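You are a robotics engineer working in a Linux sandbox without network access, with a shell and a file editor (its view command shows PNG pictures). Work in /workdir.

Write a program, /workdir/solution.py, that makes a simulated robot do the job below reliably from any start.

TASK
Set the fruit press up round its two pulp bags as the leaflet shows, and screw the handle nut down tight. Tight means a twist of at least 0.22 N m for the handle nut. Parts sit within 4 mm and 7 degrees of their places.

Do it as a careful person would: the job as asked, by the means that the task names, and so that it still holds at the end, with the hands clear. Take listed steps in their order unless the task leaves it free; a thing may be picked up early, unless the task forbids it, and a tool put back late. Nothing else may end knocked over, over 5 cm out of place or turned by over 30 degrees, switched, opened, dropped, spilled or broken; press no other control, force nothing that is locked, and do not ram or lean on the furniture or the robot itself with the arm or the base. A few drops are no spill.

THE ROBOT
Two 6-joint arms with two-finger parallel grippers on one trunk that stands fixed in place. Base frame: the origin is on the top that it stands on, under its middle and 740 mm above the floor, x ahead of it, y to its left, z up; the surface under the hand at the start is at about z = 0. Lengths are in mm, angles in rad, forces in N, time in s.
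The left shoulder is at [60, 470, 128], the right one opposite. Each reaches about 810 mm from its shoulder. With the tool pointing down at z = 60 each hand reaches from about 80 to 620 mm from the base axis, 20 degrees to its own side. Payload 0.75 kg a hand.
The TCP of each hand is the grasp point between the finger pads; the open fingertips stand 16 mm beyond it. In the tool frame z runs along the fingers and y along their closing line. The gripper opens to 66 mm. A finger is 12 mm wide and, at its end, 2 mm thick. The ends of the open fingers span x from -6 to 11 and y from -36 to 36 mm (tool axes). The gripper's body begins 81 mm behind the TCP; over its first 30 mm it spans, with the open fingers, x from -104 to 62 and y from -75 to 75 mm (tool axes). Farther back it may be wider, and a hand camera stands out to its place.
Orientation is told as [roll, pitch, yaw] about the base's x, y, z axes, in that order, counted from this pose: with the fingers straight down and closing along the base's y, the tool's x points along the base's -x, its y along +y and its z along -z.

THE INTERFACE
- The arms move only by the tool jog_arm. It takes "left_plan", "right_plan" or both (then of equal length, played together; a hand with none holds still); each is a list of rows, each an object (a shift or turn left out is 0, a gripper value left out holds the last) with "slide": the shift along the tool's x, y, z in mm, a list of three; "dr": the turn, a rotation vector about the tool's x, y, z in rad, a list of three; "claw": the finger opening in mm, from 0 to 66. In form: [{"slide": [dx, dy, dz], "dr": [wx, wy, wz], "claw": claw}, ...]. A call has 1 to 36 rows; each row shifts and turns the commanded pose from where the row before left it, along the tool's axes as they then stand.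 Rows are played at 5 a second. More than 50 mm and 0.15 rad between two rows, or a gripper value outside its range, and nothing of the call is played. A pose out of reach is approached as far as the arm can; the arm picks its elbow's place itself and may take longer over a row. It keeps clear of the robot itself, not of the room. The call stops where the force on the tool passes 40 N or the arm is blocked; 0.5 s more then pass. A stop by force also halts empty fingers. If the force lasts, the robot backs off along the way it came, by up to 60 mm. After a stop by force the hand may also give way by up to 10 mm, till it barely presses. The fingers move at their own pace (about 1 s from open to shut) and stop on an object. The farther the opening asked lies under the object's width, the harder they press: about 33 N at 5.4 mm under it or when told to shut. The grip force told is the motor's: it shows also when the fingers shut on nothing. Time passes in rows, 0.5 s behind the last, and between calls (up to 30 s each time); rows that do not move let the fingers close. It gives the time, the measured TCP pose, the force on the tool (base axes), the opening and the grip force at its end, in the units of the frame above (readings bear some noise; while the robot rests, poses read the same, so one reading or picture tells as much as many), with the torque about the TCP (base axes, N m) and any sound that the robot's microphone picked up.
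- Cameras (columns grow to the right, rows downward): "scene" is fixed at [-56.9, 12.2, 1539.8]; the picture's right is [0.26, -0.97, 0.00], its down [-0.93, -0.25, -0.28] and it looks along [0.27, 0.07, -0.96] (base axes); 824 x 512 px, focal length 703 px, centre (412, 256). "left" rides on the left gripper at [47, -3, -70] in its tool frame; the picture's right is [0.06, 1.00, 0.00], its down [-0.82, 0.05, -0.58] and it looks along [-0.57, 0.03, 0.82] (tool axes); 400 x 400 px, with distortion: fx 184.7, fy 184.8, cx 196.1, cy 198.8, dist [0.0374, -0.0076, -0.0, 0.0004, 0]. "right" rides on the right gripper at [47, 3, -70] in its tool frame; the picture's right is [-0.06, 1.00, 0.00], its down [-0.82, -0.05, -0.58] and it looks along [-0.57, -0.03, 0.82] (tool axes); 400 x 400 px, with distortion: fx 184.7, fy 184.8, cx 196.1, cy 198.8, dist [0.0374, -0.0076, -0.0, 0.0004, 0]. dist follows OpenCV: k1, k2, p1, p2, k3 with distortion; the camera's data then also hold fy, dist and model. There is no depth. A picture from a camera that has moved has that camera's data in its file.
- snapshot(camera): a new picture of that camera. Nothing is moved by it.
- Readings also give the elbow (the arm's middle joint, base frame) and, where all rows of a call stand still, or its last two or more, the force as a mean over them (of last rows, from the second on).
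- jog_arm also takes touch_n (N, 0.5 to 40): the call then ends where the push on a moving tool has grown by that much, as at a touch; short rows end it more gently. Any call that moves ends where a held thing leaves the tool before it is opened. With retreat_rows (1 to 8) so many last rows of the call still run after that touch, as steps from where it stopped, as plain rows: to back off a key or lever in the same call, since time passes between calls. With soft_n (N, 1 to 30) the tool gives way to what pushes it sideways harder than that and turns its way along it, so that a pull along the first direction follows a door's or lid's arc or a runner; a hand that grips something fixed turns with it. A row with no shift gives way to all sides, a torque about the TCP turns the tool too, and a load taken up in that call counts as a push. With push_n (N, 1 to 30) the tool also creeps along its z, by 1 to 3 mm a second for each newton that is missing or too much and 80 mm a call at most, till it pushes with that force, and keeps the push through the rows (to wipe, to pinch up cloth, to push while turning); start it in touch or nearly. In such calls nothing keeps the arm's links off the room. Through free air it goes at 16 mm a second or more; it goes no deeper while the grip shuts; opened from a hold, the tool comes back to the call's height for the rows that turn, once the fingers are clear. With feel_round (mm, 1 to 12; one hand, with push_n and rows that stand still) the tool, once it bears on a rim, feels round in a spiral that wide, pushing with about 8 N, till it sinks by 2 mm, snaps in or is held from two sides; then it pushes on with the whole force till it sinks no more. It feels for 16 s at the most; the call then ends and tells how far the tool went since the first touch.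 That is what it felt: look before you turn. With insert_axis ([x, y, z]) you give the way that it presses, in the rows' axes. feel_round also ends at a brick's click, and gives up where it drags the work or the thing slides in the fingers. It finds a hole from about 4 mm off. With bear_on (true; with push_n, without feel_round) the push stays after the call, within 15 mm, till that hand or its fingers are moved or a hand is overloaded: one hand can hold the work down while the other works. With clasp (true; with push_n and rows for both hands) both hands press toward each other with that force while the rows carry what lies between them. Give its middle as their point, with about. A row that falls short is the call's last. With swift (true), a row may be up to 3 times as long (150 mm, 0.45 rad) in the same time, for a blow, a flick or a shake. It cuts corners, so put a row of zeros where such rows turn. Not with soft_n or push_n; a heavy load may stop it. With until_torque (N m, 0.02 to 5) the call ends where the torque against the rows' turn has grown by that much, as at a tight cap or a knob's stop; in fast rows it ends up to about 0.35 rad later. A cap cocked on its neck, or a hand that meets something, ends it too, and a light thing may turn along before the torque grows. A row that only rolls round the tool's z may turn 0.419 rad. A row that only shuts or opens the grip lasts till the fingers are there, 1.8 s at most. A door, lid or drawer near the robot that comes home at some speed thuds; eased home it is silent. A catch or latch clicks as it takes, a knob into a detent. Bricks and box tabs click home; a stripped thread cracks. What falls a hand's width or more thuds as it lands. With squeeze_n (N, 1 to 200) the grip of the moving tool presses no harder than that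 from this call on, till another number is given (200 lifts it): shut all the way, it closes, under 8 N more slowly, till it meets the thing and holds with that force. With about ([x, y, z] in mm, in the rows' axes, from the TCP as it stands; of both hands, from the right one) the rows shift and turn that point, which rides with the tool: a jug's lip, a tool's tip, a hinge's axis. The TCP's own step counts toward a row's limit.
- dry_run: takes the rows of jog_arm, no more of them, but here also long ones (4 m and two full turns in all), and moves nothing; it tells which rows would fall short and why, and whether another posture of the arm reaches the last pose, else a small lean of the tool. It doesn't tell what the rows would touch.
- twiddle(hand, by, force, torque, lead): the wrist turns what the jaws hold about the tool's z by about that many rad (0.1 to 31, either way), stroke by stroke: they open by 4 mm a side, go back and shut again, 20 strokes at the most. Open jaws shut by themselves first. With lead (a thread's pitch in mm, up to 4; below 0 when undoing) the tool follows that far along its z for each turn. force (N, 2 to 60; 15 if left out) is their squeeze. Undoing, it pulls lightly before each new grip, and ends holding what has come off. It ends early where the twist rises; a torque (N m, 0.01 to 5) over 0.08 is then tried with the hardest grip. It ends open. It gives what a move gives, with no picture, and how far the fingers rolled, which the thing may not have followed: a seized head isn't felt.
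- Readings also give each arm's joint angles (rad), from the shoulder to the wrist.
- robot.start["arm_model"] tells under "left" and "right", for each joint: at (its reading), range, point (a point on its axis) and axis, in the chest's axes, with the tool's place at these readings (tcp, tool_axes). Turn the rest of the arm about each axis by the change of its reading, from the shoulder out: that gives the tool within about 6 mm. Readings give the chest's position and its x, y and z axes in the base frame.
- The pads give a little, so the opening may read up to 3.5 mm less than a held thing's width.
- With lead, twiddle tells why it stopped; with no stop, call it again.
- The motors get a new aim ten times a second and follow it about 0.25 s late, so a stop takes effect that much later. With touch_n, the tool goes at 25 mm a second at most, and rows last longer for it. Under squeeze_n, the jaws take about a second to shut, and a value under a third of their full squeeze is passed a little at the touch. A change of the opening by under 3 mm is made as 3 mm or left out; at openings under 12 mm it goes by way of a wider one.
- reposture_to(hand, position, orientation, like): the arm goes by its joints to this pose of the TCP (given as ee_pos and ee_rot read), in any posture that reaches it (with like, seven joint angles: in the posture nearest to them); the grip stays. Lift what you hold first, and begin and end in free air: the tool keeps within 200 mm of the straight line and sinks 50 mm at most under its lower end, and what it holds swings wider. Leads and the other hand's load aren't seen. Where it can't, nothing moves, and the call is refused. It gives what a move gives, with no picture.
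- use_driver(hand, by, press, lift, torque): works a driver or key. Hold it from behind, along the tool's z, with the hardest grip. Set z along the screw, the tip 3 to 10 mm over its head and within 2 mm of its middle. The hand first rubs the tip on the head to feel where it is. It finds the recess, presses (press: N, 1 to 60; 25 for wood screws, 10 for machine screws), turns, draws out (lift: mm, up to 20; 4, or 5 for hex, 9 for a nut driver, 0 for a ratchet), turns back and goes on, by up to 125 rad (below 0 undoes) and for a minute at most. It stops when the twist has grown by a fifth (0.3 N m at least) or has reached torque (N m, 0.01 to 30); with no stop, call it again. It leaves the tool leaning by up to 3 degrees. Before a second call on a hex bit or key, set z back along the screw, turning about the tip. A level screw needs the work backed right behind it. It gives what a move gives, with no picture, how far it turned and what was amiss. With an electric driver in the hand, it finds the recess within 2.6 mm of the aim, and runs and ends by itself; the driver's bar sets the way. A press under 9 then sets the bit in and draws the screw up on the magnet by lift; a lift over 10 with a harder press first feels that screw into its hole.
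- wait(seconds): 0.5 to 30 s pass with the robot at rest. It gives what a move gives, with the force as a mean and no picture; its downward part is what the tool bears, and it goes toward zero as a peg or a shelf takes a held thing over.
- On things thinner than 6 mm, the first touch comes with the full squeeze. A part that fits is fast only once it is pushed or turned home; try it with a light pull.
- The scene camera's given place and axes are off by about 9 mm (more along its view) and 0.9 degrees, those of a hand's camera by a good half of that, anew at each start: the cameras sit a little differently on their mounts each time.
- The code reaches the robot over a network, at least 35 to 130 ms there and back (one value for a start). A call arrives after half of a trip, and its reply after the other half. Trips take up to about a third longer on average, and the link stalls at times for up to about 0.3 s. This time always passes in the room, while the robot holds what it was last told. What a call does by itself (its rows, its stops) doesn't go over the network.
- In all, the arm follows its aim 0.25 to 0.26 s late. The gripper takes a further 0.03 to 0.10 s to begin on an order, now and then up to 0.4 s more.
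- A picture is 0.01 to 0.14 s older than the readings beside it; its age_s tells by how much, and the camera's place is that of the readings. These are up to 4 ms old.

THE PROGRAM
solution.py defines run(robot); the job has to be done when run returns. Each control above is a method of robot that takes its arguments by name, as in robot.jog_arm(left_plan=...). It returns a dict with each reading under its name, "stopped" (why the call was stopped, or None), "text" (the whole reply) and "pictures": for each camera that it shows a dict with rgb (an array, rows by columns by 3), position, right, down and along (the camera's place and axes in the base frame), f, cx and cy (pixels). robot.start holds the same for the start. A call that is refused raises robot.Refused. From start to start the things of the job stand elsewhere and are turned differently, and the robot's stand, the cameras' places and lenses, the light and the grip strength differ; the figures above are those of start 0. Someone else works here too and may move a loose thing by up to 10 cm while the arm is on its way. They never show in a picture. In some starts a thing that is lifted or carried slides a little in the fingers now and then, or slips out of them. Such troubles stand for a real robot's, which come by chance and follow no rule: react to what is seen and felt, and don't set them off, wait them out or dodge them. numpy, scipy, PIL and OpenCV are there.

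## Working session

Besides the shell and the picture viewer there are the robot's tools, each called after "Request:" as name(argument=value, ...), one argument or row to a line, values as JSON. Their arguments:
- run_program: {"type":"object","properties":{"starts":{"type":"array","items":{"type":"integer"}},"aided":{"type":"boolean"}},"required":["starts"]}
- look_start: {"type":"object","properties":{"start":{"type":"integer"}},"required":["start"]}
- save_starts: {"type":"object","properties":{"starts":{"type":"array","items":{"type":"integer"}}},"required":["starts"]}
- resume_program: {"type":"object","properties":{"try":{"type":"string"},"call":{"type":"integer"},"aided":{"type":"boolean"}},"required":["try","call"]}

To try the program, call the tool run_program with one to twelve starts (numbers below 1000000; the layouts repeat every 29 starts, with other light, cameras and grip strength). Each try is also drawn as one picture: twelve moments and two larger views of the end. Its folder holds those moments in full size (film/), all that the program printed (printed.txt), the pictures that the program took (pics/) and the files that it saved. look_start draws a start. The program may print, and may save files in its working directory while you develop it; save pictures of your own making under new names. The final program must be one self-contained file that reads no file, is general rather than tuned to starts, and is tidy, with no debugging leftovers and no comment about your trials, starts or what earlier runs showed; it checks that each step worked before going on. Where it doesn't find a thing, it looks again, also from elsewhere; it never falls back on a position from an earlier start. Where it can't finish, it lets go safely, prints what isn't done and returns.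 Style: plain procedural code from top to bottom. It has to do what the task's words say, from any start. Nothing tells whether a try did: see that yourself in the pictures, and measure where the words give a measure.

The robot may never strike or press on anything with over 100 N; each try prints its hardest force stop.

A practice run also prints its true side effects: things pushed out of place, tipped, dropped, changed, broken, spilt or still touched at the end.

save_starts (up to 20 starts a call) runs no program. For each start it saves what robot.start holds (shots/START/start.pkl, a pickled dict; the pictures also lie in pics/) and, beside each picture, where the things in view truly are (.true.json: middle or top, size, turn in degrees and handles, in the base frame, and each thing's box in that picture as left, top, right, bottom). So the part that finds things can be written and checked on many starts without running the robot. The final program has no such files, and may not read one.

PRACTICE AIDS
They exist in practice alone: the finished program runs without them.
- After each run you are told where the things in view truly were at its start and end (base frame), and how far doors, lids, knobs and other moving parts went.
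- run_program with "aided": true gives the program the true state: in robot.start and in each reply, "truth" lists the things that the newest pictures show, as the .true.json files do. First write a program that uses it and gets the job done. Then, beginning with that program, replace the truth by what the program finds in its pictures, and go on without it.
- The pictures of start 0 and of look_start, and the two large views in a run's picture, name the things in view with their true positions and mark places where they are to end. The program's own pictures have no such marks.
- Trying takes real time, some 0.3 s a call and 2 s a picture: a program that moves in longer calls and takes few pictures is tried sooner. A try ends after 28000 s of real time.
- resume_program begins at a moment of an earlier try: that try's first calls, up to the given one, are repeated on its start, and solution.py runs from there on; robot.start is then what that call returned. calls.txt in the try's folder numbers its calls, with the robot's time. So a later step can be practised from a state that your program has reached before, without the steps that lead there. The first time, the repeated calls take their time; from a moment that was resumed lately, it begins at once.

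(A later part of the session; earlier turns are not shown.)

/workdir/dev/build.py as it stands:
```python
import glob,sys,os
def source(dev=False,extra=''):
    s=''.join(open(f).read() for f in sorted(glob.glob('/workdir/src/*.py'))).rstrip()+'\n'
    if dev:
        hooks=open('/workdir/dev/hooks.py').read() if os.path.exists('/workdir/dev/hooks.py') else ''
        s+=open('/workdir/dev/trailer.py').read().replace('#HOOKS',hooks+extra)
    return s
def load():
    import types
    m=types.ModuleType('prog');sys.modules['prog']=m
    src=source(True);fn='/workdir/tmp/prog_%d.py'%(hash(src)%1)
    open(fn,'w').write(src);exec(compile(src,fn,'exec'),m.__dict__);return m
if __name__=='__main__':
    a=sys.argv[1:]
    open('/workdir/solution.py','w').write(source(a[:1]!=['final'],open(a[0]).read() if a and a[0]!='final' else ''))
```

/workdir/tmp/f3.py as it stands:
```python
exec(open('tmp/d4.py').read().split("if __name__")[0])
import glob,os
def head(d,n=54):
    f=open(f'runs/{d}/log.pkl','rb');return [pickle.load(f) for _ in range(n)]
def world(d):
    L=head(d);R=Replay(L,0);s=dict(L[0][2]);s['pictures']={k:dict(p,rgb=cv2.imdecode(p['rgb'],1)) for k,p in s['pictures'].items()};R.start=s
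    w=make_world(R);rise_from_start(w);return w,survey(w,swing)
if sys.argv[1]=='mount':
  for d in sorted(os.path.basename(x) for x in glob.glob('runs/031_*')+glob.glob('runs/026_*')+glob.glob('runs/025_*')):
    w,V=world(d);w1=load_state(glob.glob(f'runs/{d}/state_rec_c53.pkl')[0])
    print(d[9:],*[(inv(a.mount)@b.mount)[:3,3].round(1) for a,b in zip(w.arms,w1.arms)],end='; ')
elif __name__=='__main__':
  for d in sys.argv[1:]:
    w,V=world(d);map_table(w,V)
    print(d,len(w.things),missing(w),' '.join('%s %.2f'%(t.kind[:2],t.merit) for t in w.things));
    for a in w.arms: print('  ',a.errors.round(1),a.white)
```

```bash
cd /workdir; ls; ls tmp | head -100
```

```text
bench
dev
pics
runs
shots
solution.py
src
start0
tmp
93_bags_unused.py
a.png
a1.py
a2.py
a3.py
a4.py
a5.py
a6.py
a7.py
a8.py
b.png
b1.py
base0.pkl
base1.pkl
base2.pkl
boat.py
c1.py
c1_0.txt
c1_14.txt
c1_21.txt
c1_7.txt
c2.py
c3.py
c4.py
c5.py
c6.py
c7.py
c8.py
c9.py
cal17.pkl
cal2.pkl
cal21.pkl
cal5.pkl
cal7.pkl
cal9.pkl
camposes.pkl
cover.py
d1.py
d2.py
d3.py
d4.py
d5.py
d6.py
d7.py
det17.pkl
det2.pkl
det21.pkl
det5.pkl
det7.pkl
det9.pkl
e.py
e1.py
e2.py
e3.py
e4.py
e5.py
e6.py
ends.py
f1.py
f2.py
f3.py
f4.py
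f5.py
f6.py
f7.py
f8.py
fail.pkl
floorV.pkl
g1.py
g2.py
g3.py
jig.py
lag.pkl
lagA.npy
m0.png
m1.png
m2.png
m3.png
m4.png
map_017_start20.pkl
map_017_start22.pkl
mkbench.out
o1.txt
o2.txt
o21.txt
o23.txt
o26.txt
o4.txt
o6.txt
o7.txt
o9.txt
o_a.txt
o_b.txt
p3.py
prog.py
prog_0.py
r1.py
r2.py
r3.py
r4.py
```

```bash
cd /workdir && (timeout 450 python tmp/f3.py 044_start128 2>&1 | tail -30)
```

```text
044_start128 22 [] ba 0.43 ra 0.70 le 0.48 fl 0.66 ba 0.87 ba 0.71 ho 0.52 pl 0.79 wa 0.57 nu 0.77 st 0.75 st 0.70 st 0.69 st 0.69 st 0.67 st 0.66 st 0.57 st 0.63 bo 0.72 bo 0.67 bl 0.83 bl 0.79
   [ 0.4  0.9 -2.7 -0.9  1.2  0.1 -1.8  0.4  0.7 -0.9 -0.4 -0.   0.1  0.7  1.   0.6  0.2 -0. ] [190. 174. 155.]
   [ 0.6 -0.2 -1.9 -0.2 -0.1  1.   0.2  1.2 -0.3  1.7 -2.5  0.1  0.1 -0.6  0.6 -0.1  1.3  0.1] [172. 161. 144.]
```

```bash
cd /workdir && diff -r tmp/src_bak11 src | head -300; wc -l src/*.py
```

```text
diff -r tmp/src_bak11/10_geometry.py src/10_geometry.py
80,81d79
< 
< 
diff -r tmp/src_bak11/20_arms.py src/20_arms.py
0a1,2
> 
> 
64c66
< def leaning(azimuth, tilt, roll=0.0):
---
> def leaning(azimuth, tilt, roll):
98,99d99
< 
< 
diff -r tmp/src_bak11/30_parts.py src/30_parts.py
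0a1,2
> 
> 
diff -r tmp/src_bak11/40_vision.py src/40_vision.py
0a1,2
> 
> 
298,300c300
<     return Record(unknowns=unknowns, slots=slots, covariance=inv(information), pairs=pairs)
< 
< 
---
>     return Record(unknowns=unknowns, slots=slots, pairs=pairs)
diff -r tmp/src_bak11/50_search.py src/50_search.py
0a1,2
> 
> 
214c216,217
<     return sorted((best_fit(w, views, kind, poses, slack) for poses in guesses), key=lambda thing: -thing.merit)
---
>     fits = [best_fit(w, views, kind, poses, slack) for poses in guesses]
>     return sorted(fits, key=lambda thing: -thing.merit)
diff -r tmp/src_bak11/60_room.py src/60_room.py
213,214d212
< 
< 
diff -r tmp/src_bak11/70_motion.py src/70_motion.py
28d27
<         arm.force = np.array(reply[arm.name + "_ft_force"])
100,101c99,101
< def glide(w, arm, tool, pace=10, opening=None):
<     drive(w, arm, solve_joints(arm, straight(arm.tool, tool)), pace, opening)
---
> def glide(w, arm, tool, pace):
>     """Moves the tool straight to this pose at so many mm a row."""
>     drive(w, arm, solve_joints(arm, straight(arm.tool, tool)), pace)
diff -r tmp/src_bak11/80_plan.py src/80_plan.py
115c115,116
<     rise = np.clip(apply(thing.pose, thing.shape.skin)[:, Z].min() + 1.5 - tip_heights(tools, openings), 0, None)
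---
>     lowest = apply(thing.pose, thing.shape.skin)[:, Z].min()
>     rise = np.clip(lowest + 1.5 - tip_heights(tools, openings), 0, None)
320c321
< def move_to_table(w, thing, grips, firsts, seconds=None, stance=np.eye(4)):
---
> def move_to_table(w, thing, grips, firsts, seconds, stance=np.eye(4)):
526c527
< def visible_share(w, arms, points, scene):
---
> def visible_share(arms, points, scene):
539c540
< def plan_view(w, arm, other, room, scene, points, taken, lowest=0):
---
> def plan_view(arm, other, room, scene, points, taken, lowest=0):
556c557
<             share = visible_share(w, [posed(arm, joints[k], WIDE_OPEN), other], points, scene)
---
>             share = visible_share([posed(arm, joints[k], WIDE_OPEN), other], points, scene)
569c570
<     return plan_view(w, other_arm(w, move.arm), holder, room,
---
>     return plan_view(other_arm(w, move.arm), holder, room,
diff -r tmp/src_bak11/85_survey.py src/85_survey.py
71,72c71,72
<         for attempt in range(wanted - len(views)):
<             vantage = plan_view(w, arm, posed(other, PARKED, WIDE_OPEN), make_room(w), scene, points,
---
>         for _ in range(wanted - len(views)):
>             vantage = plan_view(arm, posed(other, PARKED, WIDE_OPEN), make_room(w), scene, points,
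138c138,139
<         found.placed = any(sits_in(found, seat, 0.8) for place in free_places(w, found.kind) for seat in place)
---
>         found.placed = any(sits_in(found, seat, 0.8)
>                            for place in free_places(w, found.kind) for seat in place)
diff -r tmp/src_bak11/90_handle.py src/90_handle.py
148c148
<     for attempt in range(3):
---
>     for _ in range(3):
203c203
<     for attempt in range(4):
---
>     for _ in range(4):
diff -r tmp/src_bak11/92_staves.py src/92_staves.py
20c20
<     """Reaches in with shut fingers, and pushes a tipped stave's top out to this radius; it then falls upright."""
---
>     """Pushes a tipped stave's top out to this radius with shut fingers; it then falls upright."""
diff -r tmp/src_bak11/95_nut.py src/95_nut.py
90c90
<     """Runs the nut down to the washer stroke by stroke, and tightens it."""
---
>     """Runs the nut down to the washer stroke by stroke, and tightens it; returns the twist."""
101c101,102
<         if snug and tighten(w, wrench) > TIGHT_ENOUGH:
---
>         twist = tighten(w, wrench) if snug else 0
>         if twist > TIGHT_ENOUGH:
106c107
<             return
---
>             return twist
diff -r tmp/src_bak11/99_run.py src/99_run.py
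64c64
<     """Does the job, trying again after mishaps as long as that gets it further; tells if it is done."""
---
>     """Does the job, trying again after mishaps while that gets it further; returns the nut's twist, or 0."""
68,69c68
<             work_on(w, spot)
<             return True
---
>             return work_on(w, spot)
79c78
<     return False
---
>     return 0
100a100,110
> def find_press(w):
>     """Surveys the table, again from other sides if need be; tells whether the press is found."""
>     try:
>         rise_from_start(w)
>         while not w.things and w.surveys < 3:
>             map_table(w, survey(w, swing))
>     except (RuntimeError, ValueError, w.robot.Refused) as mishap:
>         print(f"Mishap while looking round: {mishap}.")
>     return w.tray is not None
> 
> 
103,107c113,115
<     rise_from_start(w)
<     while not w.things and w.surveys < 3:
<         map_table(w, survey(w, swing))
<     if w.things and assemble(w):
<         print("The press is set up and its nut is tight.")
---
>     twist = assemble(w) if find_press(w) else 0
>     if twist:
>         print(f"The press is set up and its nut is tight: the motors tell a twist of {twist:.2f} N m.")
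    79 src/10_geometry.py
    99 src/20_arms.py
   201 src/30_parts.py
   300 src/40_vision.py
   268 src/50_search.py
   150 src/55_fallen.py
   212 src/60_room.py
   151 src/70_motion.py
   573 src/80_plan.py
   201 src/85_survey.py
   266 src/90_handle.py
    56 src/92_staves.py
   111 src/95_nut.py
   120 src/99_run.py
  2787 total
```

```bash
cd /workdir && python dev/build.py final && python tmp/unused.py; grep -n "open(\|pickle\|import \|DEV\|truth" solution.py; wc -l solution.py; cat src/99_run.py; cat src/95_nut.py
```

```text
unused local colour_volume total
unused local colour_volume votes
attrs never read []
0 triple blanks
7:from types import SimpleNamespace as Record
9:import cv2
10:import numpy as np
11:from numpy.linalg import inv, norm
12:from scipy.linalg import block_diag
13:from scipy.optimize import linear_sum_assignment
14:from scipy.sparse.csgraph import dijkstra
15:from scipy.spatial import cKDTree
16:from scipy.spatial.transform import Rotation
2787 solution.py


# ---------------------------------------------------------------- the job

def holders(w):
    return [arm for arm in w.arms if arm.load]


def back_out(w, arm):
    """Lifts a load that has not found its place clear of it."""
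    move, thing = w.move, arm.load
    if move.stations is not None and norm(thing.pose[:2, 3] - move.seat[:2, 3]) < 15:
        for station in move.stations[::-1]:
            if height_over(thing, station) < 0:
                glide(w, arm, station @ inv(arm.grip), 5)
    elif apply(thing.pose, thing.shape.skin)[:, Z].min() < LIFT / 2:
        glide(w, arm, shift(z=LIFT) @ arm.tool, 8)


def set_down_here(w, arm):
    """Lowers the load until it rests on something, and lets it go."""
    thing = arm.load
    lower(w, arm, shift(z=-apply(thing.pose, thing.shape.skin)[:, Z].min()) @ thing.pose, 0)
    thing.sure = False
    let_go(w, arm, min(arm.opening + GAPE, WIDE_OPEN))


def free_hands(w):
    """Draws the hands back from whatever they are close to, and sets down what they hold."""
    for arm in w.arms:
        if arm.load:
            back_out(w, arm)
            measure_load(w, arm, None, 10, True)
        elif finger_gap(w, arm) < 12:
            let_go(w, arm, min(max(arm.opening + GAPE, 20), WIDE_OPEN))
    for _ in range(3):
        for arm in holders(w):
            move = plan_held(w, arm, False)
            if move:
                carry_out(w, move)
            else:
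                set_down_here(w, arm)


def work_on(w, spot):
    """Carries on with the job after a mishap at this spot, to its end or to the next mishap."""
    free_hands(w)
    find_again(w, spot)
    for _ in range(80):
        if not next_kind(w):
            return screw_down(w)
        w.attempt, w.last_spot, move = None, None, plan_move(w)
        if not move:
            for thing in of_kind(w, next_kind(w)):
                thing.sure = thing.placed or thing.held
            raise RuntimeError(f"a {next_kind(w)} is not to be found or not to be reached")
        if move.thing.kind == "board" and move.goal != "table" and not holders(w):
            straighten_staves(w)
        carry_out(w, move)
    raise RuntimeError("the work does not get on")


def assemble(w):
    """Does the job, trying again after mishaps while that gets it further; returns the nut's twist, or 0."""
    placed, fruitless, spot = 0, 0, None
    while fruitless < 10:
        try:
            return work_on(w, spot)
        except (RuntimeError, ValueError, w.robot.Refused) as mishap:
            print(f"Mishap: {mishap}.")
        spot, now = w.last_spot, sum(thing.placed for thing in w.things)
        placed, fruitless = max(placed, now), 1 if now > placed else fruitless + 1
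        for arm in w.arms:
            arm.failures = arm.failures[-6:] if fruitless > 1 else []
        if w.attempt:
            w.attempt[0].failures.append(w.attempt[1])
        w.attempt = None
    return 0


def drop_loads(w):
    for arm in holders(w):
        set_down_here(w, arm)


def park(w):
    for arm in w.arms:
        go(w, arm, PARKED)


def withdraw(w):
    """Leaves the hands empty and clear of the press."""
    for step in (free_hands, drop_loads, park):
        try:
            step(w)
        except (RuntimeError, ValueError, w.robot.Refused) as mishap:
            print(f"Mishap while withdrawing: {mishap}.")


def find_press(w):
    """Surveys the table, again from other sides if need be; tells whether the press is found."""
    try:
        rise_from_start(w)
        while not w.things and w.surveys < 3:
            map_table(w, survey(w, swing))
    except (RuntimeError, ValueError, w.robot.Refused) as mishap:
        print(f"Mishap while looking round: {mishap}.")
    return w.tray is not None


def run(robot):
    w = make_world(robot)
    twist = assemble(w) if find_press(w) else 0
    if twist:
        print(f"The press is set up and its nut is tight: the motors tell a twist of {twist:.2f} N m.")
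    else:
        left = [kind for kind in STEPS
                if sum(thing.placed for thing in of_kind(w, kind)) < KINDS[kind].count]
        print(f"Not done: {''.join(f'placing the {kind}, ' for kind in left)}tightening the nut.")
    withdraw(w)


# ---------------------------------------------------------------- screwing the nut down

HUB_WIDTH, OVER_HANDLES, OVER_HUB, PITCH, LOOSE = 35.0, 23.0, 24.0, 2.0, 52.0
NOTCH = 5 * DEG
# Twists in N m, as the motors tell them: the one aimed at, and the least that is taken as tight.
TIGHT, TIGHT_ENOUGH = 0.45, 0.36


def hub_grip(tilt, roll):
    """A tool pose that holds the nut's hub above its handles, in the nut's frame."""
    tool = leaning(0, tilt, roll)
    pad = apply(tool, PAD_CENTRE + (0, 0, 3))[0]
    return shift(-pad[X], -pad[Y], OVER_HANDLES - tip_heights(tool, 0)) @ tool


def hub_tools(w, wrench, azimuths, heights):
    return w.tray @ turn(Z, azimuths) @ shift(z=heights) @ wrench.grip


def plan_strokes(w, nut):
    """The arm, grip and falling azimuths that give a long, easy stroke round the spindle."""
    room, best, choice = make_room(w, [nut]), 0, None
    heights = height_over(nut, w.tray) + np.array([-14, OVER_HUB - 5])
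    for arm in w.arms:
        ahead = inv(w.tray) @ arm.stand
        azimuths = np.arctan2(-ahead[Y, 3], -ahead[X, 3]) + NOTCH * np.arange(15, -16, -1)
        for tilt, roll in corners(range(10, 61, 5), (0, 180), [0])[:, :2] * DEG:
            wrench = Record(arm=arm, grip=hub_grip(tilt, roll))
            tools = hub_tools(w, wrench, azimuths[:, None], heights)
            easy = rate(room, arm, tools, np.full(len(tools), LOOSE), None) < 3
            span = min(np.argmin(np.r_[half, False]) for half in (easy[15:], easy[15::-1])) - 1
            if span * np.cos(tilt) > best:
                best, choice = span * np.cos(tilt), wrench
                wrench.azimuths = azimuths[15 - span:16 + span]
    if choice is None:
        raise RuntimeError("no hand can turn the nut")
    return choice


def hub_azimuth(w, wrench):
    """The azimuth that the hand has got to."""
    middle = wrench.azimuths.mean()
    return middle + wrap(heading(inv(w.tray) @ wrench.arm.tool @ inv(wrench.grip)) - middle)


def grip_hub(w, wrench, nut):
    """Looks how far down the nut is, and takes its hub at the beginning of a stroke."""
    arm = wrench.arm
    nut.placed, nut.doubt = False, spread(0.5, 0.5, 1.5, 1, 1, 10)
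    fit_to_press(w, [look(w, arm)], [nut], 6)
    nut.placed = True
    settle(w, arm, hub_tools(w, wrench, wrench.azimuths[0], height_over(nut, w.tray)), 1.6)
    set_fingers(w, arm, 0, squeeze_n=200)
    if abs(arm.opening - HUB_WIDTH) > 4:
        raise RuntimeError("the grip on the nut's hub missed")


def turn_hub(w, wrench, nut, azimuths, pace, **options):
    """Turns the nut through these azimuths, bearing lightly on it; tells whether the twist rose."""
    arm, start = wrench.arm, hub_azimuth(w, wrench)
    heights = height_over(nut, w.tray) - 1.5 + PITCH * (azimuths - start) / (2 * np.pi)
    stop = drive(w, arm, solve_joints(arm, hub_tools(w, wrench, azimuths, heights)), pace, **options)
    turned = hub_azimuth(w, wrench) - start
    nut.pose = nut.pose @ turn(Z, turned) @ shift(z=PITCH * turned / (2 * np.pi))
    return bool(stop) or arm.torque[Z] > 0.2


def tighten(w, wrench):
    """Turns on in small steps until the nut is tight; returns the greatest twist."""
    arm, peak = wrench.arm, 0.0
    for _ in range(14):
        glide(w, arm, w.tray @ turn(Z, -3.5 * DEG) @ inv(w.tray) @ arm.tool, 8)
        peak = max(peak, arm.torque[Z])
        if peak > TIGHT or (peak > TIGHT_ENOUGH and arm.torque[Z] < peak - 0.1):
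            break
    return peak


def swing_back(w, wrench, nut):
    """Lets go of the hub and takes the open fingers back over the handles."""
    set_fingers(w, wrench.arm, LOOSE)
    azimuths = np.linspace(hub_azimuth(w, wrench), wrench.azimuths[0], 25)[1:]
    heights = height_over(nut, w.tray) + np.minimum(6, 1.5 * np.minimum(range(2, 26), range(23, -1, -1)))
    drive(w, wrench.arm, solve_joints(wrench.arm, hub_tools(w, wrench, azimuths, heights)), 44)


def screw_down(w):
    """Runs the nut down to the washer stroke by stroke, and tightens it; returns the twist."""
    nut, washer = of_kind(w, "nut")[0], of_kind(w, "washer")[0]
    wrench, w.attempt = plan_strokes(w, nut), None
    arm, snug = wrench.arm, False
    first = hub_tools(w, wrench, wrench.azimuths[0], height_over(nut, w.tray))
    travel(w, other_arm(w, arm), PARKED)
    travel(w, arm, solve_joints(arm, shift(z=OVER_HUB) @ first), LOOSE)
    glide(w, arm, first, 7)
    for _ in range(40):
        grip_hub(w, wrench, nut)
        gap = height_over(nut, washer.pose) - washer.shape.high[Z]
        twist = tighten(w, wrench) if snug else 0
        if twist > TIGHT_ENOUGH:
            set_fingers(w, arm, LOOSE)
            glide(w, arm, shift(z=OVER_HUB + 6) @ arm.tool, 7)
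            if gap > 3:
                raise RuntimeError("the nut binds before it is down")
            return twist
        snug = not snug and turn_hub(w, wrench, nut, wrench.azimuths[1:], 44 if gap > 2.2 else 26,
                                     until_torque=0.25 if gap > 2.2 else 0.15)
        swing_back(w, wrench, nut)
    raise RuntimeError("the nut does not get tight")
```

```bash
cd /workdir && grep -n "def colour_volume" -A32 solution.py; cp -r src tmp/src_bak12; cp solution.py tmp/solution_final12.py; md5sum solution.py
```

```text
707:def colour_volume(w, views, kinds):
708-    """For each cell above the table, the share of the views that see a kind's colour there.
709-
710-    Where a view shows a known thing of that colour, it has no say.
711-    """
712-    colours = sorted({w.shapes[kind].colour for kind in kinds})
713-    xs, ys = np.arange(30, 830, CELL), np.arange(-720, 740, CELL)
714-    cells = np.stack(np.meshgrid(xs, ys, LEVELS, indexing="ij"), -1).astype(np.float32)
715-    cells = cells.reshape(len(xs), -1, 3)
716-    tallies = np.zeros((len(colours), 2) + cells.shape[:2], np.float32)
717-    for view in views:
718-        image = view.rgb.astype(np.float32)
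719-        points = apply(inv(view.pose).astype(np.float32), cells)
720-        pixels, clear = in_sight(view, points)
721-        weight = clear * np.clip((800 - norm(points, axis=-1)) / 400, 0, 1)
722-        for (votes, total), colour, match in zip(tallies, colours, likeness(colours, image, view.white)):
723-            if colour == "grey":
724-                match = match * texture(view)
725-            known = depth_of(view, [thing for thing in w.things if thing.shape.colour == colour])
726-            voice = weight * (sample(cv2.dilate(known, np.ones((3, 3))), pixels) >= NOTHING)
727-            votes += voice * sample(match.astype(np.float32), pixels)
728-            total += voice
729-    shares = (tallies[:, 0] / (tallies[:, 1] + 0.15)).reshape(len(colours), len(xs), len(ys), -1)
730-    return Record(xs=xs, ys=ys, shares=dict(zip(colours, shares)))
731-
732-
733-def template(shape, pose):
734-    """What the colour volume should hold round a thing: weights, level by level, summing to 0."""
735-    half = int((shape.radius + norm(shape.middle[:2])) / CELL) + 6
736-    cells = np.stack(np.meshgrid(*[np.arange(-half, half + 1) * CELL] * 2, indexing="ij"), -1)
737-    skin = apply(pose, shape.skin)
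738-    size = int(half * CELL + 260) // 2
739-    share = np.zeros((len(LEVELS),) + cells.shape[:2], np.float32)
97f61a7a99ea47bf345657c7706a5a95  solution.py
```

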